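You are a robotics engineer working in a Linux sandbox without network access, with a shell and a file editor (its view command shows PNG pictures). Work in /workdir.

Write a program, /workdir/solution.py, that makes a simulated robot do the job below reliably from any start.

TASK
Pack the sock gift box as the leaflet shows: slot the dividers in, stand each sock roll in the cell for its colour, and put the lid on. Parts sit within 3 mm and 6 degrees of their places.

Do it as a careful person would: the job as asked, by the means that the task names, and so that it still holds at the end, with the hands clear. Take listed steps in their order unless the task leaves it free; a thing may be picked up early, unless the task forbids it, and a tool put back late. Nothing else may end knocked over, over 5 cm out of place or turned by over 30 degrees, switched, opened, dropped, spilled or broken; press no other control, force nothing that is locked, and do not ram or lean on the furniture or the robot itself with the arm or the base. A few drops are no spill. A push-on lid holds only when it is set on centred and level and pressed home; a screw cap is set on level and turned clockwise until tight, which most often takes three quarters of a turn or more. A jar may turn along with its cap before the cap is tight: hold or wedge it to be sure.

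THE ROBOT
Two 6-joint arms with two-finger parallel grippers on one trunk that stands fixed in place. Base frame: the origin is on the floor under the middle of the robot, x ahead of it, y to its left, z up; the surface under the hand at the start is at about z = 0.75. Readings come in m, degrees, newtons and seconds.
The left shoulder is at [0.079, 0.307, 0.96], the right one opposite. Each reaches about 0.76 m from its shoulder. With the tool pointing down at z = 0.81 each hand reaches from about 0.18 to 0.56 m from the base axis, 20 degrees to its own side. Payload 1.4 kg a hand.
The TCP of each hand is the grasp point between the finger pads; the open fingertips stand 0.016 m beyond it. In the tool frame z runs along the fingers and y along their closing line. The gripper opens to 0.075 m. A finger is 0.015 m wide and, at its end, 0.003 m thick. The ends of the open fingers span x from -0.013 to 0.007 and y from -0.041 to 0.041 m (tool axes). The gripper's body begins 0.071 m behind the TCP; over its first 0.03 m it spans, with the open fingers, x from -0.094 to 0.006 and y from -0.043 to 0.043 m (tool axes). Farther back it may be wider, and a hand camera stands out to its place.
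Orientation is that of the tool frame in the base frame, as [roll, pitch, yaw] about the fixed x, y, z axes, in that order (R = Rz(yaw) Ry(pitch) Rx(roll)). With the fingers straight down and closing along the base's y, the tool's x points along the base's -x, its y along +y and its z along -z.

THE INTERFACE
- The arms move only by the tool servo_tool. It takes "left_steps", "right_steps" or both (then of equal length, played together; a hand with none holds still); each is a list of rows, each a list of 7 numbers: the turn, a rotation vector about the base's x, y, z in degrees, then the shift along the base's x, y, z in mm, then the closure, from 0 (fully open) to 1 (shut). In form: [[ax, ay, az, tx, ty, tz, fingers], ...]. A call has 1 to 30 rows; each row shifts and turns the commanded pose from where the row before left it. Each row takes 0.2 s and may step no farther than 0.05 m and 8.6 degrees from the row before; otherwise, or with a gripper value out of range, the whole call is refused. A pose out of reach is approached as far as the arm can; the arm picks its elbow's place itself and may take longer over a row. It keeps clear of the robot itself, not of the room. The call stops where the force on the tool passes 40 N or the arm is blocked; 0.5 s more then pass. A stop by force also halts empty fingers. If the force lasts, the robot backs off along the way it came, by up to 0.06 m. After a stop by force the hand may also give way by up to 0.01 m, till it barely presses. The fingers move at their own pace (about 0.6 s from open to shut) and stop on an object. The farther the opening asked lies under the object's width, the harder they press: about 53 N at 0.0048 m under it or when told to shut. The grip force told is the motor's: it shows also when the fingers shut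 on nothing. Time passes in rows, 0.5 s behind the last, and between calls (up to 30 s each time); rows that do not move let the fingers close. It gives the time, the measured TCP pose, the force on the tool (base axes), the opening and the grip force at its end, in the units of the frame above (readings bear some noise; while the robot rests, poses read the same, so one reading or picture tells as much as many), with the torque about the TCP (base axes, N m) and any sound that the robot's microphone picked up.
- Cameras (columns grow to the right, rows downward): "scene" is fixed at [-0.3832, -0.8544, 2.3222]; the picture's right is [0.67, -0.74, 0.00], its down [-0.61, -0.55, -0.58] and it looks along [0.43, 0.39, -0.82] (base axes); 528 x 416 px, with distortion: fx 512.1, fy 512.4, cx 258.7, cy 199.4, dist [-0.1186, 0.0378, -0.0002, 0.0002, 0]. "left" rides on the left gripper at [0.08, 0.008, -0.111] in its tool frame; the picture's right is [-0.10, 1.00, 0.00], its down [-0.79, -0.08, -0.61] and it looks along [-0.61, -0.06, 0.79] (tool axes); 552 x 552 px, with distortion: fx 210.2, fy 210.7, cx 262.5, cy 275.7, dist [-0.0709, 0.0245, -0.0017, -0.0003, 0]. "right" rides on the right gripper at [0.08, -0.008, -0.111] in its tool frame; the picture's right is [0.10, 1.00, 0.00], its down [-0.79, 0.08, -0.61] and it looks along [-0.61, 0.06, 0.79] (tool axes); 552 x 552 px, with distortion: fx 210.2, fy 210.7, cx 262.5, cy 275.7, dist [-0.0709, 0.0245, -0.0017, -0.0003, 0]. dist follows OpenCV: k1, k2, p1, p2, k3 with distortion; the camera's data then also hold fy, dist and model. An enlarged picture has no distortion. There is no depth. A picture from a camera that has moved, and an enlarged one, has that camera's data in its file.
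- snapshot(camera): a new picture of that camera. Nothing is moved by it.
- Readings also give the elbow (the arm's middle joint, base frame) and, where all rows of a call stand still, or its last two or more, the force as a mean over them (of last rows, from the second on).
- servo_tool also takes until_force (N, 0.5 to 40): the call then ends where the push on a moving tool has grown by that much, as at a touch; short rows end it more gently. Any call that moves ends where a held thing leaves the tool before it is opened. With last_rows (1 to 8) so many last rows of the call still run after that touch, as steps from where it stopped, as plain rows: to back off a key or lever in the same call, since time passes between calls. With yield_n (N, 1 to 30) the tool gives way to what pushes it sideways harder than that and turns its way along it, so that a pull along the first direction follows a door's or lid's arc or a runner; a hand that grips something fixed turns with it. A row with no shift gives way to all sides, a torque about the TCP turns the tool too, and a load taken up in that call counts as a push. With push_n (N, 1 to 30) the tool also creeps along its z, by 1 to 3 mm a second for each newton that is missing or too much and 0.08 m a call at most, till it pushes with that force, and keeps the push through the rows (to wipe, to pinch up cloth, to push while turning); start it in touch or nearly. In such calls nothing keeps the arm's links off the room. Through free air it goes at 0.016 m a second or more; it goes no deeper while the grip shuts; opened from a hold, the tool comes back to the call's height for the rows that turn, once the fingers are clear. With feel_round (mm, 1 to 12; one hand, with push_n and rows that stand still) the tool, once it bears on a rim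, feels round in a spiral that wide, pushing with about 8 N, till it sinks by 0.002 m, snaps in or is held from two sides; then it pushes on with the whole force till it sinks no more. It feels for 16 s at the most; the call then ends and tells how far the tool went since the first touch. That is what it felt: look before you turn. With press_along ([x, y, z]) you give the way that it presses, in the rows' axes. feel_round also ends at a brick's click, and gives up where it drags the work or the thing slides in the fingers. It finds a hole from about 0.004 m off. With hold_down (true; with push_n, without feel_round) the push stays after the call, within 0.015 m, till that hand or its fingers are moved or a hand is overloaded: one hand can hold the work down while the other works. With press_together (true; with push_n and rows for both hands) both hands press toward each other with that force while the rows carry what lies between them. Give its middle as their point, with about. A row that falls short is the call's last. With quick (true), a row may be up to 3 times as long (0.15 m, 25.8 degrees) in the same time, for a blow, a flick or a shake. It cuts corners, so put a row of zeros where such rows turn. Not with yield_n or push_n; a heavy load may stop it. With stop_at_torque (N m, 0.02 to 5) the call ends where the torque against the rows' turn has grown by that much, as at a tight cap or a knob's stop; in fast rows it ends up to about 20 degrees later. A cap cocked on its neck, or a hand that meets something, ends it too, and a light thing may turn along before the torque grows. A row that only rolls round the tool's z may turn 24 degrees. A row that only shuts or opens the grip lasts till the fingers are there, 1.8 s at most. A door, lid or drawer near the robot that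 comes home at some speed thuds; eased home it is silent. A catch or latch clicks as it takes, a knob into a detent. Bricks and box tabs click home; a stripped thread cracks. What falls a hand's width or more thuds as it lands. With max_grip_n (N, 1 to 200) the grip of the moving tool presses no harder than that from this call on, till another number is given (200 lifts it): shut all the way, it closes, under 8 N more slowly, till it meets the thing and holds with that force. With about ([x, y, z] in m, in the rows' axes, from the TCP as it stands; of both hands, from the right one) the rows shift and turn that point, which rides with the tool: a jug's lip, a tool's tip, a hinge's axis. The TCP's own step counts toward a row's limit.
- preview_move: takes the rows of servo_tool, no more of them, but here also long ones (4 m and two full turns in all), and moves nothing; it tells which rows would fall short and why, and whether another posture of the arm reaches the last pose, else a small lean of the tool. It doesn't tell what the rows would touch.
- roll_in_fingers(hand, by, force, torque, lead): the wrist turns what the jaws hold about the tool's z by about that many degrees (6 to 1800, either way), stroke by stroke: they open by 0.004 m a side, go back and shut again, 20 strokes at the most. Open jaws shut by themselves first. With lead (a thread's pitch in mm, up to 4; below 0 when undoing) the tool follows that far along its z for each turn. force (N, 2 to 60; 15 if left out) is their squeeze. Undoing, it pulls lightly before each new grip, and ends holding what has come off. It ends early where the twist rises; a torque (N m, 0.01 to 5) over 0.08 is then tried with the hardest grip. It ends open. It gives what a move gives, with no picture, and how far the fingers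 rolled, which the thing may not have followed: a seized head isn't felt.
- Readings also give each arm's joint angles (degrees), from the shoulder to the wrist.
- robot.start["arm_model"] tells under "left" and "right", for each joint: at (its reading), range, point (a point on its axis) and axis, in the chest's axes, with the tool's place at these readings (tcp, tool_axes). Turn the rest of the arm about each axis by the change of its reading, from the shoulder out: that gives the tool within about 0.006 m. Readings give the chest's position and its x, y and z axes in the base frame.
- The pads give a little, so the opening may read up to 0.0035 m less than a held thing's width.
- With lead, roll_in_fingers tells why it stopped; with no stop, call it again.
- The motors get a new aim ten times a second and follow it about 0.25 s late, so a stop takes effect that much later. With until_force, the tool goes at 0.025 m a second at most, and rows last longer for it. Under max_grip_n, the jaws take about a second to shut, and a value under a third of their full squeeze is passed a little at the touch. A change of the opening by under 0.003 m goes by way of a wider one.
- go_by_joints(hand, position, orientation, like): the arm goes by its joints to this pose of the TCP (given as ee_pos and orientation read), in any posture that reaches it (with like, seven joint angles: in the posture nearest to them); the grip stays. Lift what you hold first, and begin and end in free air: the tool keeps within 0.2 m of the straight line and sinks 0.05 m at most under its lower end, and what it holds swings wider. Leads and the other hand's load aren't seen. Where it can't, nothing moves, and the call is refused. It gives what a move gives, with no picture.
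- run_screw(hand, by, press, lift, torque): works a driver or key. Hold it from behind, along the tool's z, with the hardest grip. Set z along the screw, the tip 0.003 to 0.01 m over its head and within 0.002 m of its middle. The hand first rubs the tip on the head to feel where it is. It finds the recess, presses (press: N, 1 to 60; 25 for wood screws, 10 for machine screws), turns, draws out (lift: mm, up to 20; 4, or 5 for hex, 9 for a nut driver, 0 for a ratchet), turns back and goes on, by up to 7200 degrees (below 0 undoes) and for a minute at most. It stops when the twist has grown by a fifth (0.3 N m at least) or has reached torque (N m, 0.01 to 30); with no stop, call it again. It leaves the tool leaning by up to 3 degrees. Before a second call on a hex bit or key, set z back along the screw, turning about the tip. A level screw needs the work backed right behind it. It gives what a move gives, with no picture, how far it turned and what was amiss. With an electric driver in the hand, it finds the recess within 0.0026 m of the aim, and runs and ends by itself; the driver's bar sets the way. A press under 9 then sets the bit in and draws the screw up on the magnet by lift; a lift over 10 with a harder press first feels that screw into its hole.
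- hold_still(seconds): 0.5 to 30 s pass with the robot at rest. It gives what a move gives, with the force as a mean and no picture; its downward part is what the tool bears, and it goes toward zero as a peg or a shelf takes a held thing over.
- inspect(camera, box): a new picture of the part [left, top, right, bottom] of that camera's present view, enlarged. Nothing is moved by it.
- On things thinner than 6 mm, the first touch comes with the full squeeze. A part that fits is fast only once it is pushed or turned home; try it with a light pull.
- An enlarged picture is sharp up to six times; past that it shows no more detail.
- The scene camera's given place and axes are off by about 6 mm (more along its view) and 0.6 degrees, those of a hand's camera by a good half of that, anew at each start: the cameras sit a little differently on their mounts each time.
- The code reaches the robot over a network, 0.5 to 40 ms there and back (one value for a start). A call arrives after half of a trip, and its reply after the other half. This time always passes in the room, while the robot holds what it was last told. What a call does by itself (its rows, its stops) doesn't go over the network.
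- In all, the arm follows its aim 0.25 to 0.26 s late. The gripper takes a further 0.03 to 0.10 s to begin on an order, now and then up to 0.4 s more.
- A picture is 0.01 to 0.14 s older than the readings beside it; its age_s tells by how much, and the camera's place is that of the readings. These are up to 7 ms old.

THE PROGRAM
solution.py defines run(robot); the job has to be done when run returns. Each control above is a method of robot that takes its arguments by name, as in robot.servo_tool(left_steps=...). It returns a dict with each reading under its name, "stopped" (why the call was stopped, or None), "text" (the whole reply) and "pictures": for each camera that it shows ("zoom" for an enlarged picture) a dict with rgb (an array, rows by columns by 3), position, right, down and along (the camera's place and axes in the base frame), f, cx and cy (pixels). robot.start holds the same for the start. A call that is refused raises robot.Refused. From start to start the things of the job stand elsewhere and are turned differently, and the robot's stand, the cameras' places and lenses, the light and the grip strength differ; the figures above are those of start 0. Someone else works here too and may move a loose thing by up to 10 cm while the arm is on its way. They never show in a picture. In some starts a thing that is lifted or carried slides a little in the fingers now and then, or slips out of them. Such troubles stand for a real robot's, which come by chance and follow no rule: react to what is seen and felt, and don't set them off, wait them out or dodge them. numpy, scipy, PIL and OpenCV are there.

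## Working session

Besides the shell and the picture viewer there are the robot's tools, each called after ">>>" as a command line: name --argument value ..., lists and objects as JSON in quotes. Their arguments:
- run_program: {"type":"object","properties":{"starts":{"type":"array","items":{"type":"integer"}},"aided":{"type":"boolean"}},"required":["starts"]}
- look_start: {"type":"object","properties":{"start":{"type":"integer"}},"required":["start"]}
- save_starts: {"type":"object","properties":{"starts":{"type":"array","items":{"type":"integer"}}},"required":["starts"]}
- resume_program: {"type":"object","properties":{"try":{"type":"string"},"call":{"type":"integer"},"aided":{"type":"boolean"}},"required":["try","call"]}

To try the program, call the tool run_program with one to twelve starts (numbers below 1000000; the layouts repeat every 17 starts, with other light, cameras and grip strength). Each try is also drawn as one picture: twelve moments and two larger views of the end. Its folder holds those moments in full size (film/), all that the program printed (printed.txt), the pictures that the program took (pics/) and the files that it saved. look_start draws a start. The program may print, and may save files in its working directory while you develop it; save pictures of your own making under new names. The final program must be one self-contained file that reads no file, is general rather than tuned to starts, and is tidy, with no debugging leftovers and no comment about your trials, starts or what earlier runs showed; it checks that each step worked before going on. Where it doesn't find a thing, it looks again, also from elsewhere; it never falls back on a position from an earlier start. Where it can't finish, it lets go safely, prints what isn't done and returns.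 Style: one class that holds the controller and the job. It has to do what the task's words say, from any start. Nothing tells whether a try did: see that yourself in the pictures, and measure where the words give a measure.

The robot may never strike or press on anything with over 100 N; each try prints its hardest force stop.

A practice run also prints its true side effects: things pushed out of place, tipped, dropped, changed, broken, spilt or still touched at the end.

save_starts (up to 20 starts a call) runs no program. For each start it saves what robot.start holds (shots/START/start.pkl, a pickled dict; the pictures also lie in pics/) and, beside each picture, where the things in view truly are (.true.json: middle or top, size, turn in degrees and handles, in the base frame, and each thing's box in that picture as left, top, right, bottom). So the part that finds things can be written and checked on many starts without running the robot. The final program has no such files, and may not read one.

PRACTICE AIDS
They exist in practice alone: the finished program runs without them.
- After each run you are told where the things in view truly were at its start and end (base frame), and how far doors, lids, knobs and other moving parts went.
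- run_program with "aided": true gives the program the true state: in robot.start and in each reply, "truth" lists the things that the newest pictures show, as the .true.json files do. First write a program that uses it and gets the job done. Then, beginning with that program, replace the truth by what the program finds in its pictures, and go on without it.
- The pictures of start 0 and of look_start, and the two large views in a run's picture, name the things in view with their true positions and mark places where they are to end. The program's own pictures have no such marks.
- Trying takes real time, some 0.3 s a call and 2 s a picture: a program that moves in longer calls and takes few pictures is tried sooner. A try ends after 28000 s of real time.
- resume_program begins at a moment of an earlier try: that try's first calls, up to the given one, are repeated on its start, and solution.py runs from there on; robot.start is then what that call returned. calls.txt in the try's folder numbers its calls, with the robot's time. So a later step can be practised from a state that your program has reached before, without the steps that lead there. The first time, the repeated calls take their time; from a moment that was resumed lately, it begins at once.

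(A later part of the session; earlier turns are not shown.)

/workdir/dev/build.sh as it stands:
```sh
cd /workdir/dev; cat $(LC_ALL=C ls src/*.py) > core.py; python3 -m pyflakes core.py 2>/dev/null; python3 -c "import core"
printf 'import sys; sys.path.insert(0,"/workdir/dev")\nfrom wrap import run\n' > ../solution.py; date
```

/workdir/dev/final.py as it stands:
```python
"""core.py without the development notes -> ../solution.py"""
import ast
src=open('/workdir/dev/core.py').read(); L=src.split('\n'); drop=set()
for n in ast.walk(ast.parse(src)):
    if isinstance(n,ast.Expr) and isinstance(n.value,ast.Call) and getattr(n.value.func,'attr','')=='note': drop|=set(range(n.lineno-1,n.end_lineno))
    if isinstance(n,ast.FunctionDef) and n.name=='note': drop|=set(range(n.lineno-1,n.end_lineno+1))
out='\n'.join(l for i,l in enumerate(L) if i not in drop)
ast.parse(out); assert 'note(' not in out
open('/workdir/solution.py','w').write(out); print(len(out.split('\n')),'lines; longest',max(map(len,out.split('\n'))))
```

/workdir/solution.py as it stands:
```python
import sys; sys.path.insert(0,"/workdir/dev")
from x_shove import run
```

```bash
cd /workdir && bash dev/build.sh; python3 dev/final.py; wc -l solution.py; sed -n 1,420p solution.py
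```

```text
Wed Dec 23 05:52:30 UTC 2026
1692 lines; longest 119
1691 solution.py
"""Pack the sock gift box: five dividers, twelve sock rolls, the lid.

The arms' readings are several millimetres and degrees off, so every grasp and
every placement is steered by the hand cameras: edge models of the parts are
fitted to enlarged pictures, and the hand is corrected until the part is where
it belongs. Lengths are in mm, angles in degrees, poses are 4 x 4 matrices.
"""
from functools import cache, partial
from itertools import chain, islice, product
from types import SimpleNamespace as Record

import cv2
import numpy as np
from scipy.ndimage import map_coordinates, maximum_filter
from scipy.spatial.transform import Rotation

TABLE, TRAY = 750.0, 754.0
JAW = 75.0                      # widest opening
FINGERTIP = 16.0                # reach of the fingers beyond the TCP
CARRY, LID_CARRY = 135.0, 168.0  # heights of the TCP at which a roll and the lid clear everything
CAMERA = (84.0, 8.0, -115.0)    # middle of the left camera's housing, in the tool's frame
PLATFORM = (162.0, 437.0, 858.0)  # front, side and top of the robot's own plate
JOINT_LOW = np.array([-148, -88, 14, -88, -88, -118])
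JOINT_HIGH = np.array([148, 118, 175, 88, 88, 118])
JOINT_GIVE = np.degrees(1e-3 / np.array([80, 80, 80, 10, 10, 10]))  # per N mm

# The kit. A part's frame is at the middle of its foot, z up. The box and the
# lid have x along their short side; a divider has x along its length.
PITCH = 51.0
FLOOR, SHOULDER, LINER, RIM = 4.0, 22.0, 40.0, 42.0
BOX_INNER, BOX_RIM, BOX_OUTER = (76.6, 102.1), (82.5, 108.0), (86.5, 112.0)
BEVEL = (2.0, 3.0)              # width and height of the slope on the rim's outside
LONG, SHORT, DIVIDER_HEIGHT, CHAMFER = 209.0, 158.0, 36.0, 2.3
ROLL_RADIUS, ROLL_HEIGHT = 21.0, 52.0
BAND_RADIUS, BAND = 20.7, (18.95, 33.05)
ROLL_GRIP = 39.0                # lowest level of the fingers on a roll: just over the rim
SPIRAL_START, SPIRAL_PITCH = 1.9, 4.4  # the dark line on a roll's top
LID_HEIGHT, LID_FRAME, BOW_RADIUS, BOW_TOP = 40.0, 14.0, 24.0, 66.0

# The leaflet: rows from the far side to the near one, cells from left to right.
PATTERN = (("pink", "yellow", "green", "red"),
           ("blue", "grey", "grey", "blue"),
           ("red", "green", "yellow", "pink"))
# Each colour as log(red / green) and log(blue / green).
COLOURS = {"pink": (0.45, 0.1), "yellow": (0.2, -0.97), "green": (-0.53, -0.48),
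           "red": (0.93, -0.06), "blue": (-0.4, 0.4), "grey": (0.0, 0.0)}

# How far the hand may lean when it grips a roll. Beyond FLAT its camera sinks under the box's rim.
TILTS = np.array([0, 6, 12, 17, 22, 27, 32, 36, 40, 44, 48, 52, 56, 59, 62, 64, 66, 67])
FLAT = 56
# Stands for looking into the box: height, distance short of its middle, turn and tilt of the hand.
OVERVIEWS = ((200, -20, 0, 0), (170, 45, 0, 0), (170, -90, 0, 0))
# Where to aim, beside a part's place, at one attempt after another to insert it.
PROBES = ((0, 0), (0, 0), (2, 0), (-2, 0), (0, 1.5), (0, -1.5), (4, 0), (-4, 0),
          (2, 2), (-2, -2), (2, -2), (-2, 2))


# ---------------------------------------------------------------- geometry

def frame(at=(0, 0, 0), turn=(0, 0, 0)):
    """The pose with this position and this rotation vector."""
    pose = np.eye(4)
    pose[:3, :3] = cv2.Rodrigues(np.radians(np.asarray(turn, float)))[0]
    pose[:3, 3] = at
    return pose


def upright(at, heading=0.0):
    return frame(at, (0, 0, heading))


def hand_frame(at, heading, tilt):
    """Jaws level, fingers leaning by `tilt` from straight down toward `heading`."""
    return upright(at, heading) @ frame(turn=(0, 180 - tilt, 0))


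def top_grip(tilt, level):
    """The tool's pose on an upright round part, with the fingertips down to `level`."""
    pose = hand_frame((0, 0, 0), 0, tilt)
    pad, corner = carry(pose, [(2 + min(tilt, 45) / 9, 0, FINGERTIP), (7, 0, FINGERTIP)])
    return frame((-pad[0], 0, level - corner[2])) @ pose


def inverse(pose):
    back = np.eye(4)
    back[:3, :3] = pose[:3, :3].T
    back[:3, 3] = -pose[:3, :3].T @ pose[:3, 3]
    return back


def carry(pose, points):
    """Points given in a frame, expressed in that frame's parent."""
    return np.asarray(points, float) @ pose[:3, :3].T + pose[:3, 3]


def difference(start, end):
    """Shift and rotation vector, in the parent's axes, from one pose to another."""
    turn = Rotation.from_matrix(end[:3, :3] @ start[:3, :3].T).as_rotvec(degrees=True)
    return np.r_[end[:3, 3] - start[:3, 3], turn]


def moved(pose, change):
    """The pose after a shift and a turn about its own origin, in the parent's axes."""
    result = frame(pose[:3, 3] + change[:3], change[3:])
    result[:3, :3] = result[:3, :3] @ pose[:3, :3]
    return result


def raised(pose, height):
    return frame((0, 0, height)) @ pose


def offset(reference, pose):
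    """Shift and rotation vector of a pose in the axes of a reference pose."""
    return difference(np.eye(4), inverse(reference) @ pose)


def heading_of(pose):
    return float(np.degrees(np.arctan2(-pose[0, 1], pose[1, 1])))


def facing(pose, heading):
    """The pose, turned about its own z axis to a heading."""
    return pose @ upright((0, 0, 0), heading - heading_of(pose))


def lean_of(pose):
    return float(np.degrees(np.arccos(np.clip(pose[2, 2], -1, 1))))


def length(vector):
    return np.linalg.norm(vector, axis=-1)


def block(half, low, high):
    """The corners of an upright block."""
    return np.array(list(product((-half[0], half[0]), (-half[1], half[1]), (low, high))), float)


# -------------------------------------------------------------- kinematics

def arm_base(side):
    return np.array([60.0, 300.0 if side == "left" else -300.0, 960.0])


def bearing(side, at):
    """The direction in which a point lies from an arm's base."""
    return float(np.degrees(np.arctan2(at[1] - arm_base(side)[1], at[0] - arm_base(side)[0])))


def tool_pose(side, joints):
    swing, shoulder, elbow, pitch, yaw, roll = joints
    return (upright(arm_base(side), swing) @ frame((20, 0, 0), (0, shoulder, 0))
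            @ frame((0, 0, 264), (0, elbow - 90, 0)) @ frame((245, 0, 60), (0, pitch, 0))
            @ upright((74, 0, 0), yaw) @ frame(turn=(roll, 0, 0))
            @ frame((166, 0, -44), (0, 90, 0)))


def joint_angles(side, pose):
    """Inverse of tool_pose. Out of reach, the elbow's angle comes out under its limit."""
    wrist = carry(pose, (-44, 0, -166)) - arm_base(side)
    swing = np.arctan2(wrist[1], wrist[0])
    axes = upright((0, 0, 0), -np.degrees(swing))[:3, :3] @ pose[:3, :3]
    dip = np.arctan2(-axes[2, 2], axes[0, 2])
    out = np.hypot(wrist[0], wrist[1]) - 20 - 74 * np.cos(dip)
    up = wrist[2] + 74 * np.sin(dip)
    upper, fore, crank = 264.0, np.hypot(245, 60), np.arctan2(60, 245)
    cosine = (out ** 2 + up ** 2 - upper ** 2 - fore ** 2) / (2 * upper * fore)
    bend = np.arccos(max(cosine, -1)) if cosine <= 1 else -np.arccosh(cosine)
    shoulder = np.arctan2(out, up) - np.arctan2(fore * np.sin(bend), upper + fore * np.cos(bend))
    elbow = bend + crank
    return np.degrees([swing, shoulder, elbow, dip + np.pi / 2 - shoulder - elbow,
                       np.arcsin(np.clip(axes[1, 2], -1, 1)), np.arctan2(axes[1, 0], axes[1, 1])])


def stretch_left(side, pose):
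    """How much farther than to this pose an arm can stretch; below 0 if it can't get there."""
    bend = joint_angles(side, pose)[2] - JOINT_LOW[2]
    return 0.0196 * bend * abs(bend)


def drawn_in(side, pose, spare):
    """The pose, drawn toward the arm's base until the arm has this much stretch left."""
    outward = carry(pose, (-44, 0, -166)) - arm_base(side)
    return frame(outward / length(outward) * min(stretch_left(side, pose) - spare, 0)) @ pose


# ------------------------------------------------------------- edge models
# A model gives, for an eye at a place in the part's frame, one row per edge
# point: the point, the edge's direction, and the side that is the brighter.

def edge(start, end, bright, count):
    points = np.linspace(start, end, count)
    along = np.subtract(end, start) / length(np.subtract(end, start))
    return np.hstack([points, np.tile(np.r_[along, bright], (count, 1))])


def on_wall(axis, sign, out, along, up):
    """A vector given from one of a rectangle's four sides."""
    return (sign * out, along, up) if axis == 0 else (along, sign * out, up)


def grid_lines(count):
    return (np.arange(count) - (count - 1) / 2) * PITCH


def finger_edges(_eye, opening):
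    rows = []
    for s in (-1, 1):
        y = s * opening / 2
        rows += [edge((7, y + s * 2.8, 12), (7, y + s * 6.8, -10), (0, s, 0), 12),
                 edge((7, y + s * 8.8, -16), (7, y + s * 15.5, -32), (0, s, 0), 8),
                 edge((-5, y - s * 0.45, 12), (-30, y + s * 0.85, -12), (0, -s, 0), 10),
                 edge((7, y + s * 0.8, 14), (7, y + s * 1.6, 14), (1, 0, 1), 3)]
    return np.vstack(rows)


def slant_on(axis, sign, eye):
    """How far outside one of the box's walls the eye is, for each mm of its height."""
    return (sign * eye[axis] - BOX_RIM[axis]) / max(eye[2] - LINER, 1)


def box_outline(eye):
    """Where the box's white ends: at the rim's top, at its bevel, or at the blue base."""
    rows = []
    for axis, sign in product((0, 1), (-1, 1)):
        at, slant = partial(on_wall, axis, sign), slant_on(axis, sign, eye)
        inset, drop = (BEVEL[0], 0) if slant < -BEVEL[0] / BEVEL[1] else (0, BEVEL[1])
        out, half, z = BOX_RIM[axis] - inset, BOX_RIM[1 - axis] - 4, SHOULDER if slant > 0.12 else RIM - drop
        rows.append(edge(at(out, -half, z), at(out, half, z), at(-1, 0, 0), 28))
    return np.vstack(rows)


def box_edges(eye, dividers=()):
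    """Outline, rim, liner and grooves, and the tops of the dividers that are in."""
    rows = [box_outline(eye)]
    for axis, sign in product((0, 1), (-1, 1)):
        at, slant = partial(on_wall, axis, sign), slant_on(axis, sign, eye)
        out, half, inner = BOX_RIM[axis], BOX_RIM[1 - axis] - 4, BOX_INNER[axis]
        if slant > 0.12:
            rows.append(edge(at(out, -half, RIM - BEVEL[1]), at(out, half, RIM - BEVEL[1]), at(-1, 0, 0), 20))
        elif slant < -0.12:
            rows += [edge(at(inner, m - 18, LINER), at(inner, m + 18, LINER), at(1, 0, 0), 4)
                     for m in grid_lines(4 - axis)]
            for m, s in product(grid_lines(3 - axis), (-1, 1)):
                if (axis, m) not in dividers:
                    rows.append(edge(at(inner, m + s * 1.9, 28), at(inner, m + s * 1.9, 35),
                                     at(0, s, 0), 2))
    for axis, place in dividers:
        s = 1 if eye[1 - axis] > place else -1
        at = partial(on_wall, 1 - axis, 1)
        rows += [edge(at(place + s * 1.5, m - 16, LINER), at(place + s * 1.5, m + 16, LINER),
                      at(-s, 0, 0), 4) for m in grid_lines(3 + axis)]
    return np.vstack(rows)


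def divider_spans(size):
    """The stretches of a divider's top; a long one's is broken by three slots."""
    cuts = [m + s * 1.9 for m in grid_lines(3) for s in (-1, 1)] if size == LONG else []
    return np.reshape([-size / 2, *cuts, size / 2], (-1, 2))


def divider_ends(eye, size):
    """Where those stretches end: at the foot of their chamfers, if these face the eye."""
    rows = []
    for span in divider_spans(size):
        for x, s in zip(span, (1, -1)):
            faces = eye[2] - DIVIDER_HEIGHT > s * (eye[0] - x)
            x, z = (x, DIVIDER_HEIGHT - CHAMFER) if faces else (x + s * CHAMFER, DIVIDER_HEIGHT)
            rows.append(edge((x, -0.5, z), (x, 0.5, z), (s, 0, 0), 3))
    return np.vstack(rows)


def divider_sides(_eye, size):
    return np.vstack([edge((a + 5, s * 1.5, DIVIDER_HEIGHT), (b - 5, s * 1.5, DIVIDER_HEIGHT), (0, -s, 0),
                           int((b - a) / 6)) for a, b in divider_spans(size) for s in (-1, 1)])


def divider_edges(eye, size):
    """The bright top face of a divider."""
    return np.vstack([divider_ends(eye, size), divider_sides(eye, size)])


def round_about(angles):
    """Outward and onward unit vectors at these angles (in radians) round the z axis."""
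    outward = np.c_[np.cos(angles), np.sin(angles), 0 * angles]
    return outward, np.cross((0, 0, 1), outward)


def spiral_edges(_eye):
    turns = np.sqrt(np.linspace(0.3, 13.5, 50)) - 0.44
    radius = SPIRAL_START + SPIRAL_PITCH * turns[:, None]
    outward, onward = round_about(2 * np.pi * turns)
    onward += outward * SPIRAL_PITCH / (2 * np.pi * radius)
    return np.vstack([np.c_[outward * (radius + s * 0.48) + (0, 0, ROLL_HEIGHT + 0.2), onward, s * outward]
                      for s in (-1, 1)])


def band_edges(eye):
    """The borders of a roll's paper band, on the side that faces the eye."""
    half = np.arccos(ROLL_RADIUS / max(length(eye[:2]), 1.2 * ROLL_RADIUS)) - 0.12
    outward, onward = round_about(np.arctan2(eye[1], eye[0]) + np.linspace(-half, half, 30))
    return np.vstack([np.c_[outward * BAND_RADIUS + (0, 0, z), onward, np.tile((0, 0, s), (30, 1))]
                      for z, s in zip(BAND, (1, -1))])


def roll_edges(eye):
    return np.vstack([spiral_edges(eye), band_edges(eye)])


def roll_solid(low=0.0, pad=0.0):
    outward, _ = round_about(np.radians(np.arange(0, 360, 20)))
    return np.vstack([outward * (ROLL_RADIUS + pad) + (0, 0, z) for z in (low, ROLL_HEIGHT + pad)])


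def lid_edges(_eye):
    """Both borders of the blue frame on the lid's top."""
    rows = []
    for axis, sign, s, inset in product((0, 1), (-1, 1), (-1, 1), (0, LID_FRAME)):
        at = partial(on_wall, axis, sign)
        out, half = BOX_OUTER[axis] - inset, BOX_OUTER[1 - axis] - inset - 4
        rows.append(edge(at(out, s * 12, LID_HEIGHT), at(out, s * half, LID_HEIGHT),
                         at(1 if inset else -1, 0, 0), 8))
    return np.vstack(rows)


# ---------------------------------------------------------------- pictures

def project(view, points):
    seen = carry(inverse(view.pose), points)
    return view.focal * seen[..., :2] / np.maximum(seen[..., 2:], 5.0) + view.centre


def eye_in(view, pose):
    return carry(inverse(pose), view.pose[:3, 3])


def masked(view, solids):
    """The view without the pixels that these convex solids cover."""
    usable = view.usable.copy()
    for corners in solids:
        if carry(inverse(view.pose), corners)[:, 2].max() > 15:
            pixels = np.clip(project(view, corners), -9000, 9000).astype(np.int32)
            cv2.fillConvexPoly(usable, cv2.convexHull(pixels), 0)
    return Record(**{**vars(view), "usable": usable})


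def sample(image, pixels, order=1):
    return map_coordinates(image, [pixels[..., 1], pixels[..., 0]], order=order, mode="nearest")


def whiteness(view):
    return view.rgb.min(axis=2)


def blueness(view):
    return 3 * (view.rgb[..., 2] - view.rgb[..., 0]).clip(0)


def white_on_blue(view):
    return whiteness(view) - blueness(view) / 3


def trace(view, pose, edges):
    """A model's pixels, their normals toward the bright side, and which of them are in sight."""
    pixels = project(view, carry(pose, edges[:, :3]))
    along = project(view, carry(pose, edges[:, :3] + 0.1 * edges[:, 3:6])) - pixels
    bright = project(view, carry(pose, edges[:, :3] + 0.1 * edges[:, 6:9])) - pixels
    normal = along[:, ::-1] * (-1, 1) / (length(along)[:, None] + 1e-12)
    normal *= np.sign((bright * normal).sum(axis=1))[:, None]
    return pixels, normal, sample(view.usable, pixels, order=0) > 0


def nearest_steps(image, pixels, normal, reach):
    """Where the image rises along each normal, and whether it clearly does."""
    steps = np.arange(-reach - 1, reach + 1.01, 0.5)
    line = pixels[:, None] + steps[:, None] * normal[:, None]
    beside = (normal[:, ::-1] * (-1.2, 1.2))[:, None]
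    profile = sum(sample(image, line + k * beside) for k in (-1, 0, 1)) / 3
    slope = profile[:, 2:] - profile[:, :-2]
    before, here, after = slope[:, :-2], slope[:, 1:-1], slope[:, 2:]
    steps = steps[2:-2]
    merit = here * (here >= before) * (here > after) * np.exp(-(steps / reach) ** 2)
    best = np.arange(len(pixels)), merit.argmax(axis=1)
    curve = np.minimum(before[best] - 2 * here[best] + after[best], -1e-6)
    shift = steps[best[1]] + np.clip(0.25 * (before[best] - after[best]) / curve, -0.5, 0.5)
    return pixels + shift[:, None] * normal, merit[best] > 3.5


def fit(view, image, model, prior, spread, reaches=(6, 4, 3, 2), start=None):
    """Fit a part's pose to the picture's edges.

    `spread` tells how far the pose may be from `prior`, as shifts and turns in
    the part's own axes. The result tells what share of the edges in sight were
    found (support), how many (count), and the pose's remaining doubt.
    """
    pose = prior if start is None else start
    stiffness = np.diag(1.0 / np.square(spread))
    for reach in reaches:
        edges = model(eye_in(view, pose))
        pixels, normal, visible = trace(view, pose, edges)
        if visible.sum() < 8:
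            return Record(pose=pose, support=0.0, count=0, doubt=np.array(spread, float))
        points, normal = edges[visible, :3], normal[visible]
        target, found = nearest_steps(image, pixels[visible], normal, reach)
        scale = max(0.6, reach / 4)
        for _ in range(4):
            relative = inverse(view.pose) @ pose
            seen = carry(relative, points)
            flat = seen[:, :2] / seen[:, 2:]
            miss = ((target - view.focal * flat - view.centre) * normal).sum(axis=1)
            pull = np.c_[normal, -(flat * normal).sum(axis=1)] * view.focal / seen[:, 2:]
            pull = pull @ relative[:3, :3]
            slopes = np.c_[pull, np.radians(np.cross(points, pull))]
            weighted = slopes.T * found / (2 * (scale ** 2 + miss ** 2))
            firmness = weighted @ slopes + stiffness
            step = np.linalg.solve(firmness, weighted @ miss - stiffness @ offset(prior, pose))
            pose = pose @ frame(step[:3], step[3:])
    hits = found & (np.abs(miss) < max(1.0, reach / 2))
    return Record(pose=pose, support=hits.mean(), count=int(hits.sum()),
```

```bash
cd /workdir && sed -n 420,860p solution.py
```

```text
    return Record(pose=pose, support=hits.mean(), count=int(hits.sum()),
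                  doubt=np.sqrt(np.diag(np.linalg.inv(firmness))))


def weight_of(found):
    return found.count * found.support


def plan_view(view, image, centre, half, cell):
    """The picture as a map of the level plane through `centre`: rows along x, columns along y."""
    x, y = (np.arange(-n, n + 1) * cell for n in half)
    points = np.stack([*np.meshgrid(x, y, indexing="ij"), np.zeros((len(x), len(y)))], axis=-1)
    pixels = project(view, points + centre).astype(np.float32)
    return (cv2.remap(image, pixels, None, cv2.INTER_LINEAR, borderMode=cv2.BORDER_REPLICATE),
            cv2.remap(view.usable, pixels, None, cv2.INTER_NEAREST))


def search(view, image, model, guess, span, turns, cell, blur=0.8, keep=1):
    """Slide and turn a model over the table around `guess`; the best (score, pose) pairs."""
    eye = view.pose[:3, 3]
    level = carry(guess, model(eye_in(view, guess))[:, :3])[:, 2].max()
    if eye[2] < level + 3:
        return [(0.0, guess)]

    def flatten(points):
        return (eye + (points - eye) * ((level - eye[2]) / (points[:, 2:] - eye[2])))[:, :2]

    templates = []
    for turn in turns:
        pose = moved(guess, np.array([0, 0, 0, 0, 0, turn], float))
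        edges = model(eye_in(view, pose))
        spots, along, bright = (flatten(carry(pose, edges[:, :3] + 0.1 * d))
                                for d in (0, edges[:, 3:6], edges[:, 6:9]))
        normal = (along - spots)[:, ::-1] * (-1, 1) / (length(along - spots)[:, None] + 1e-12)
        normal *= np.sign(((bright - spots) * normal).sum(axis=1))[:, None]
        templates.append((pose, np.rint((spots - guess[:2, 3]) / cell).astype(int), normal))
    border = max(np.abs(spots).max() for _, spots, _ in templates)
    nx, ny = np.ceil(np.broadcast_to(span, 2) / cell).astype(int)
    flat, usable = plan_view(view, image, np.r_[guess[:2, 3], level], (nx + border, ny + border), cell)
    slope = np.array(np.gradient(cv2.GaussianBlur(flat, (0, 0), blur)))
    slope *= usable / (np.hypot(*slope) + 6 / blur)
    best = np.full((2 * nx + 1, 2 * ny + 1), -1.0, np.float32)
    which = np.zeros(best.shape, int)
    for k, (_, spots, normal) in enumerate(templates):
        score = np.zeros_like(best)
        for (i, j), (a, b) in zip(spots + border, (normal / len(normal)).tolist()):
            window = slope[:, i:i + 2 * nx + 1, j:j + 2 * ny + 1]
            score += a * window[0] + b * window[1]
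        which[score > best] = k
        best = np.maximum(best, score)
    peaks = np.argwhere(best == maximum_filter(best, size=int(24 / cell)))
    peaks = peaks[np.argsort(-best[tuple(peaks.T)])[:keep]]
    return [(float(best[i, j]), frame(((i - nx) * cell, (j - ny) * cell, 0)) @ templates[which[i, j]][0])
            for i, j in peaks]


def shade(view, image, pose, points):
    """The logarithm of the image at a part's points; NaN where they are out of sight."""
    pixels = project(view, carry(pose, points))
    return np.where(sample(view.usable, pixels, order=0), np.log(sample(image, pixels) + 10), np.nan)


def end_merits(view, image, size, pose, shifts):
    """For each shift along a divider, how plainly its evenly bright top ends where it should."""
    eye = eye_in(view, pose)
    ends = divider_ends(eye, size)
    spots = ends[:, :3] + shifts[:, None, None] * (1, 0, 0)
    outside, brink, inside = (np.array([shade(view, image, pose, spots + d * ends[:, 6:]) for d in depths])
                              for depths in ((-0.6, -1.4), (0.8, 1.6), np.arange(3, 14, 1.5)))
    lowest = np.fmin.reduce(inside)
    steps = (np.minimum(brink.min(axis=0), lowest) - outside.mean(axis=0)).clip(-0.3, None)
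    uneven = (np.fmax.reduce(inside) - lowest - 0.08).clip(0, 0.3)
    steep = (eye[2] - DIVIDER_HEIGHT) / length(eye - ends[:, :3])
    weights = steep ** 2 * np.where(np.abs(ends[:, 0]) > size / 2 - 5, 0.5, 0.17)
    return (0.35 * np.tanh(steps / 0.35) - uneven) * weights


def slide_divider(view, image, size, pose, span):
    """Slide a divider along its line to where the picture shows its bright top and its ends."""
    x = np.arange(-span - size / 2 - 24, span + size / 2 + 24, 0.5)
    middle, left, right = (shade(view, image, pose, np.outer(x, (1, 0, 0)) + (0, y, DIVIDER_HEIGHT))
                           for y in (0, 2.8, -2.8))
    ridge = np.nan_to_num(np.clip(middle - (left + right) / 2, 0, 0.16) / 0.08 - 1)
    shifts = np.arange(-span, span + 0.1, 0.25)
    beyond = np.abs(x - shifts[:, None]) - size / 2
    outside = (beyond > 4) & (beyond < 24)
    merit = ((beyond < 0) @ ridge - 3 * (outside @ ridge.clip(0))) * 0.5 / np.sqrt(size * SHORT)
    ends = end_merits(view, image, size, pose, shifts)
    merit += np.nansum(ends, axis=1)
    best = merit.argmax()
    return Record(size=size, pose=pose @ frame((shifts[best], 0, 0)), merit=merit[best],
                  whole=np.isfinite(ends[best, [1, -2]]).all())


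def fit_held_divider(view, size, pose, spread):
    """A divider in the jaws: its line from its top's edges, its shift from its near end."""
    image = cv2.GaussianBlur(whiteness(view), (0, 0), 0.9)
    line = fit(view, 2.2 * image, partial(divider_sides, size=size), pose, spread, (9, 6, 4, 3))
    shifts = np.arange(-16, 16.1, 0.25)
    merit = np.nansum(end_merits(view, image, size, line.pose, shifts), axis=1) - 0.006 * np.abs(shifts)
    return Record(pose=line.pose @ frame((shifts[merit.argmax()], 0, 0)), support=line.support, merit=merit.max())


def has_dark_side(view, image, pose):
    """Whether a bright line has a divider's darker face under it, as far as the eye can tell."""
    eye = eye_in(view, pose)
    top, high, low = (shade(view, image, pose, np.linspace((-70, 0, z), (70, 0, z), 40))
                      for z in (DIVIDER_HEIGHT, 26, 14))
    darker = top - np.maximum(high, low)
    return abs(eye[1]) < eye[2] / 6 or (darker > 0.2).sum() > 3 * (darker < 0.2).sum()


def spot_dividers(view, guess, span, turns, keep, least):
    """The dividers that stand within `span` of a guess."""
    image = whiteness(view)
    spread = (0.3, 4, 0.05, 0.02, 0.02, 2)
    model = partial(divider_edges, size=SHORT)
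    candidates = []
    for _, start in search(view, image, model, guess, span, turns, 1.0, blur=0.9, keep=keep):
        line = fit(view, 1.6 * image, model, start, spread, (4, 3, 2))
        for size in (LONG, SHORT) if line.support > 0.5 else ():
            pose = slide_divider(view, image, size, line.pose, 60).pose
            result = fit(view, 1.6 * image, partial(divider_edges, size=size), pose, spread, (3, 2))
            divider = slide_divider(view, image, size, result.pose, 4)
            if divider.merit > least and result.support > 0.6 and has_dark_side(view, image, divider.pose):
                candidates.append(divider)
    found = []
    for divider in sorted(candidates, key=lambda d: -d.merit):
        if all((np.abs(offset(other.pose, divider.pose)[:2]) > (150, 12)).any() for other in found):
            found.append(divider)
    return found


def tone(view):
    """An image in which a roll's line is dark and its band is bright, whatever its colour."""
    return 60 * np.log(view.rgb.mean(axis=2) + view.rgb.min(axis=2) + 20)


def spiral_match(flat, cell):
    """How well a roll's line matches at each place of a map; the phase is the roll's heading."""
    dark = cv2.GaussianBlur(flat, (0, 0), 1.5 / cell) - cv2.GaussianBlur(flat, (0, 0), 0.6 / cell)
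    x, y = np.mgrid[-int(16 / cell):int(16 / cell) + 1, -int(16 / cell):int(16 / cell) + 1] * cell
    radius = np.hypot(x, y)
    disc = ((radius > 1.5) & (radius < 16)) / (np.pi * (16 / cell) ** 2)
    phase = np.arctan2(y, x) - 2 * np.pi * (radius - SPIRAL_START) / SPIRAL_PITCH
    real, imaginary = (cv2.filter2D(dark, -1, disc * wave(phase)) for wave in (np.cos, np.sin))
    return (real + 1j * imaginary) * np.sqrt(2 / (cv2.filter2D(dark ** 2, -1, disc).clip(0) + 0.02))


def spiral_peaks(view, image, about, span):
    """Where a roll's line shows, for feet within `span` of a place and level with it: (score, pose) pairs."""
    grid = about + np.array(list(product(*[np.linspace(-span, span, 41)] * 2, (ROLL_HEIGHT,))))
    grid = grid[sample(view.usable, project(view, grid), order=0) > 0]
    if not len(grid):
        return []
    cell, centre = 0.7, (grid.max(axis=0) + grid.min(axis=0)) / 2
    half = ((np.ptp(grid, axis=0)[:2] / 2 + 18) / cell).astype(int)
    flat, usable = plan_view(view, image, centre, half, cell)
    match = spiral_match(flat, cell) * usable
    score = np.abs(match)
    return [(score[i, j], upright(centre + np.r_[((i, j) - half) * cell, -ROLL_HEIGHT], np.angle(match[i, j], True)))
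            for i, j in np.argwhere((score > 0.42) & (score == maximum_filter(score, size=int(44 / cell))))]


def colour_of(view, pose):
    """A roll's colour, taken where its rounded edge faces the eye and so has no sheen."""
    eye = eye_in(view, pose)
    outward, _ = round_about(np.arctan2(eye[1], eye[0]) + np.linspace(-1, 1, 40))
    pixels = project(view, carry(pose, outward * (ROLL_RADIUS - 3) + (0, 0, ROLL_HEIGHT - 2)))
    red, green, blue = np.log([np.median(sample(channel, pixels)) + 5 for channel in np.moveaxis(view.rgb, 2, 0)])
    return min(COLOURS, key=lambda name: length(np.subtract(COLOURS[name], (red - green, blue - green))))


def fit_roll(view, image, model, prior, spread, start=None):
    """Fit a roll's pose; the larger it is in the picture, the softer its edges and the wider the search."""
    scale = max(view.focal / length(eye_in(view, prior) - (0, 0, ROLL_HEIGHT)) / 2.5, 1)
    return fit(view, 2 * np.sqrt(scale) * image, model, prior, spread, (4 * scale, 3 * scale, 3, 2.5), start)


def fit_loose_roll(view, image, guess):
    """The fit of a roll whose top shows where a guess has it. It may be nearer or farther, or lean."""
    spread, top = (14, 14, 7, 4, 4, 40), frame((0, 0, ROLL_HEIGHT))
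    best = fit_roll(view, image, spiral_edges, guess, spread)
    if best.support < 0.85:
        leaning = [best.pose @ top @ frame(turn=(*lean, turn)) @ inverse(top)
                   for lean in ((7, 0), (-7, 0), (0, 7), (0, -7)) for turn in (-30, 30)]
        best = max(best, *(fit_roll(view, image, spiral_edges, guess, spread, start) for start in leaning),
                   key=weight_of)
    ray = eye_in(view, best.pose @ top)
    return max((fit_roll(view, image, roll_edges, guess, spread, best.pose @ frame(share * ray))
                for share in (0, 0.035, -0.035, 0.07, -0.07) if best.support > 0.6), key=weight_of, default=None)


def spot_rolls(view, about, span):
    """The upright rolls whose feet are within `span` of a place and about level with it."""
    image = tone(view)
    step = max(0.1 * (view.pose[2, 3] - about[2] - ROLL_HEIGHT), 3.0)
    levels = step * np.arange(-round(11 / step), round(11 / step) + 1)
    peaks = [peak for level in levels for peak in spiral_peaks(view, image, about + (0, 0, level), span)]
    rolls, untaken = [], view
    for _, guess in sorted(peaks, key=lambda peak: -peak[0]):
        if sample(untaken.usable, project(view, carry(guess, [(0, 0, ROLL_HEIGHT)])), order=0):
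            found = fit_loose_roll(view, image, guess)
            if found is not None:
                rolls.append(Record(pose=found.pose, colour=colour_of(view, found.pose)))
                untaken = masked(untaken, [carry(found.pose, roll_solid(ROLL_HEIGHT - 4))])
    return sorted(rolls, key=lambda roll: length(roll.pose[:2, 3] - about[:2]))


def spot_packed_roll(view, place):
    """The pose of the roll that stands on a cell's floor, from the line on its top; None if it doesn't show."""
    image = tone(view)
    for _, guess in spiral_peaks(view, image, place[:3, 3], 8):
        top = fit_roll(view, image, spiral_edges, facing(place, heading_of(guess)), (14, 14, 0.2, 1, 1, 10), guess)
        if top.support > 0.6 and top.count > 50:
            return top.pose
    return None


def spot_lid(view, guess, spread, span, turns):
    """The lid's pose in a view, within `span` of a guess; None if it isn't there."""
    image = blueness(view)
    starts = [guess] + [pose for _, pose in search(view, image, lid_edges, guess, span, turns, 2.0, 1.2, keep=3)]
    best = max((fit(view, image, lid_edges, start, spread, (12, 8, 6, 4, 3, 2)) for start in starts), key=weight_of)
    return best.pose if best.support > 0.65 and best.count > 50 else None


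class GiftBoxPacker:
    """The controller of both arms and the packing job."""

    def __init__(self, robot):
        self.robot = robot
        self.state = robot.start
        self.arms = {side: self.new_arm(side) for side in ("left", "right")}
        self.left, self.right = self.arms["left"], self.arms["right"]
        self.box = None
        # The doubt about the left and the right joints' errors and the box's x, y and heading.
        self.doubt = np.diag(np.square([2.0, 2.0, 2.0, 2.5, 2.0, 2.5] * 2 + [200, 200, 60]))
        self.dividers_in = []
        self.loose_dividers = []
        self.cells = [Record(colour=colour, place=upright((x, y, FLOOR)))
                      for row, x in zip(PATTERN, grid_lines(3)[::-1])
                      for colour, y in zip(row, grid_lines(4)[::-1])]
        self.rolls = []
        self.free_spots = []
        self.lid = None

    # ------------------------------------------------------------- the arms

    def new_arm(self, side):
        reading = self.reading(side)
        camera = self.camera_pose(self.robot.start["pictures"][side])
        return Record(side=side, command=reading, width=JAW, mount=inverse(reading) @ camera,
                      errors=np.zeros(6), sighted=False, load=None, taken_at=None)

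    def reading(self, side):
        pose = frame(np.array(self.state[side + "_ee_pos"]) * 1000)
        angles = self.state[side + "_orientation"]
        pose[:3, :3] = Rotation.from_euler("xyz", angles, degrees=True).as_matrix()
        return pose

    def other(self, arm):
        return self.left if arm is self.right else self.right

    def opening(self, arm):
        return 1000 * self.state[arm.side + "_opening"]

    def tool(self, arm):
        """Where the tool truly is: its reading, corrected by the joints' learnt errors."""
        return self.with_errors(arm.side, self.reading(arm.side), arm.errors)

    @staticmethod
    def with_errors(side, pose, errors):
        joints = joint_angles(side, pose)
        return pose @ inverse(tool_pose(side, joints)) @ tool_pose(side, joints + errors)

    @staticmethod
    def slack(arm, *poses):
        """How far the joints stay from their limits, and the camera from the arm's base, in these poses."""
        joints = np.array([joint_angles(arm.side, pose) for pose in poses])
        read = joints - arm.errors
        folded = min(length((pose @ arm.mount)[:3, 3] - arm_base(arm.side)) for pose in poses)
        return min(np.delete(read - JOINT_LOW, 2, axis=1).min(), (JOINT_HIGH - read).min(),
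                   min(stretch_left(arm.side, pose) for pose in poses) / 2.5, (folded - 98) / 3)

    def drive(self, arm, commands, stride=30.0, rest=1, **options):
        """Pass through commanded poses in as few calls as can be. False if a call was stopped."""
        closure = float(np.clip(1 - arm.width / JAW, 0, 1))
        rows = []
        for command in commands:
            command = drawn_in(arm.side, command, 1.5)
            change = difference(arm.command, command)
            count = int(max(length(change[:3]) / stride, length(change[3:]) / 8.0)) + 1
            rows += [[*(np.roll(change, 3) / count).tolist(), closure]] * count
            arm.command = command
        rows += [[0.0] * 6 + [closure]] * rest
        for first in range(0, len(rows), 30):
            steps = {arm.side + "_steps": rows[first:first + 30]}
            self.state = self.robot.servo_tool(**steps, **options)
            if self.state["stopped"] or "out of reach" in self.state["text"]:
                arm.command = self.reading(arm.side)
                return False
        return True

    def play(self, arm, goals, **options):
        """Pass through true tool poses."""
        return self.drive(arm, [self.with_errors(arm.side, goal, -arm.errors) for goal in goals], **options)

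    def nudge(self, arm, change, **options):
        return self.drive(arm, [moved(arm.command, np.asarray(change, float))], **options)

    def steer(self, arm, miss, step):
        """One step against a miss. The command creeps on until it overcomes the joints' friction."""
        change = 0.8 * miss
        change[2] = np.clip(miss[2], -step, step)
        return self.nudge(arm, change, stride=12.0)

    def lift(self, arm, height, stride=10.0):
        """Rise straight up; the command leads by what the joints' friction takes."""
        lag = self.reading(arm.side)[2, 3] - arm.command[2, 3]
        return self.nudge(arm, (0, 0, height + lag + 4, 0, 0, 0), stride=stride)

    def bears(self, arm, force=3.0):
        """Whether the tool, or what it holds, rests on something."""
        lag = self.reading(arm.side)[2, 3] - arm.command[2, 3]
        return lag > 9 + 1.5 * force or lag > 2 and self.state[arm.side + "_force"][2] > force

    def settle(self, arm, goal, within=0.7, step=12.0):
        """Steer to a pose by the readings. False if the tool comes to bear on something first."""
        for _ in range(5 + int(abs(goal[2, 3] - self.tool(arm)[2, 3]) / step)):
            miss = difference(self.tool(arm), goal)
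            if max(length(miss[:2]), abs(miss[2]) / 2, length(miss[3:])) < within:
                break
            if not self.steer(arm, miss, step) or self.bears(arm):
                return False
        return True

    def lower(self, arm, goal):
        """Go straight down to a pose, and on until the tool stalls. How far above the pose that is."""
        stall, miss = 0.0, difference(self.tool(arm), goal)
        for _ in range(40):
            if stall > 4.5 or miss[2] > 8 or self.bears(arm):
                break
            self.steer(arm, np.r_[miss[:2], -3.5, miss[3:]], 3.5)
            before, miss = miss, difference(self.tool(arm), goal)
            stall = max(0.0, stall + 3.1 - (miss[2] - before[2]))
        return -miss[2]

    def wiggle(self, arm, radius):
        """Circle, so that what has caught on a chamfer slides down it. How far the tool sank."""
        before = self.tool(arm)[2, 3]
        angles = np.radians(np.arange(0, 900, 60))
        circle = radius * np.c_[round_about(angles)[0], np.outer(np.sin(1.5 * angles), (0, 0, 0.3))]
        self.drive(arm, [*(moved(arm.command, change) for change in circle), arm.command])
        return before - self.tool(arm)[2, 3]

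    def slide_home(self, arm, goal):
        """Lower the held part to a tool pose, easing it over what it catches on. How far short it ends."""
        height = self.lower(arm, goal)
        while height > 6 and (self.wiggle(arm, 2.5) > 3.5 or self.wiggle(arm, 4) > 2.5):
            eased = self.tool(arm)[2, 3] - goal[2, 3]
            height = self.lower(arm, goal)
            if height > eased - 4:
                break
        return height

    def press(self, arm, force):
        """Lean straight down on what the tool rests on: each soft joint is wound up by its share."""
        rest = self.reading(arm.side)
        levers = np.degrees([self.with_errors(arm.side, rest, unit)[2, 3] - rest[2, 3] for unit in np.eye(6)])
        self.drive(arm, [self.with_errors(arm.side, rest, -force * levers * JOINT_GIVE)], stride=8.0)
        self.drive(arm, [self.reading(arm.side)], stride=12.0)

    def within_reach(self, arm, pose):
        """The pose, with the tool leaned outward or inward as far as the arm's joints ask."""
        outward = upright((0, 0, 0), bearing(arm.side, pose[:, 3]))[:3, :3] @ (0, -1, 0)
        for lean in sorted(range(-30, 31, 2), key=abs):
            leaned = moved(pose, np.r_[0, 0, 0, lean * outward])
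            if self.slack(arm, leaned) > 4:
                return leaned
        return pose

    def swing_path(self, arm, goal, height):
        """A way that rises to `height` above the table and swings about the arm's base to over the goal."""
        ends = [raised(pose, max(0.0, TABLE + height - pose[2, 3])) for pose in (self.tool(arm), goal)]
        swings = [bearing(arm.side, pose[:, 3]) for pose in ends]
        outward = [inverse(upright(arm_base(arm.side), swing)) @ pose for swing, pose in zip(swings, ends)]
        leans = [inverse(upright(pose[:3, 3], heading_of(pose))) @ pose for pose in outward]
        first, last = (np.r_[swing, pose[:3, 3], heading_of(pose)] for swing, pose in zip(swings, outward))
        change = difference(*ends)
        count = int(max(length(change[:3]) / 38, length(change[3:]) / 7.5, abs(last[4] - first[4]) / 12)) + 1
        path = []
        for share in np.arange(count + 1) / count:
            swing, *at, heading = first + share * (last - first)
            path.append(upright(arm_base(arm.side), swing) @ upright(at, heading)
                        @ moved(leans[0], share * difference(*leans)))
        return [self.within_reach(arm, pose) for pose in path]

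    def travel(self, arm, goal, height=CARRY):
        for _ in range(3):
            rest = 2 if stretch_left(arm.side, goal) > 40 else 5
            arrived = self.play(arm, [*self.swing_path(arm, goal, height), goal], stride=46.0, rest=rest)
            arm.command[2, 3] = max(arm.command[2, 3], self.reading(arm.side)[2, 3] - 5)
            if arrived or length(difference(self.tool(arm), goal)) < 20:
                return
            height += 30 * bool(self.state["stopped"])
            goal = self.within_reach(arm, goal)
        raise RuntimeError(f"the {arm.side} arm can't get to where it has to")

    def set_jaws(self, arm, width, force=200):
        rest = 1 + int(abs(width - self.opening(arm)) / 25) + 4 * (width == 0)
        arm.width = width
        self.drive(arm, [], rest=rest, max_grip_n=force)

    def grasp(self, arm, widths, force):
        """Shut the jaws on a part and lift it a little. Whether they hold something of these widths."""
        arm.taken_at, wide = self.tool(arm), arm.width
        self.set_jaws(arm, widths[1] + 2)
        self.set_jaws(arm, 0, force)
        if not widths[0] < self.opening(arm) < widths[1]:
            self.set_jaws(arm, wide)
        self.lift(arm, 22, stride=8.0)
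        return widths[0] < self.opening(arm) < widths[1]

    def let_go(self, arm, width, rise):
        """Ease the push, open the jaws and rise."""
        if self.reading(arm.side)[2, 3] - arm.command[2, 3] > 4:
            self.drive(arm, [self.reading(arm.side)], rest=0)
        self.set_jaws(arm, width)
        arm.load = None
        self.lift(arm, rise)

    def lookout(self, arm, x, y, height, tilt=0.0, heading=None):
        """The nearest reachable pose to one with the tool over (x, y)."""
        at = np.array([x, y, TABLE + height])
        heading = bearing(arm.side, at) if heading is None else heading
        outward = upright(at, bearing(arm.side, at))
        for shift, lean in sorted(product(range(-300, 151, 10), range(0, 41, 4)),
                                  key=lambda choice: abs(choice[0]) + 2.5 * abs(choice[1] - tilt)):
            pose = hand_frame(carry(outward, (shift, 0, 0)), heading, lean)
            if self.slack(arm, pose) > 6:
```

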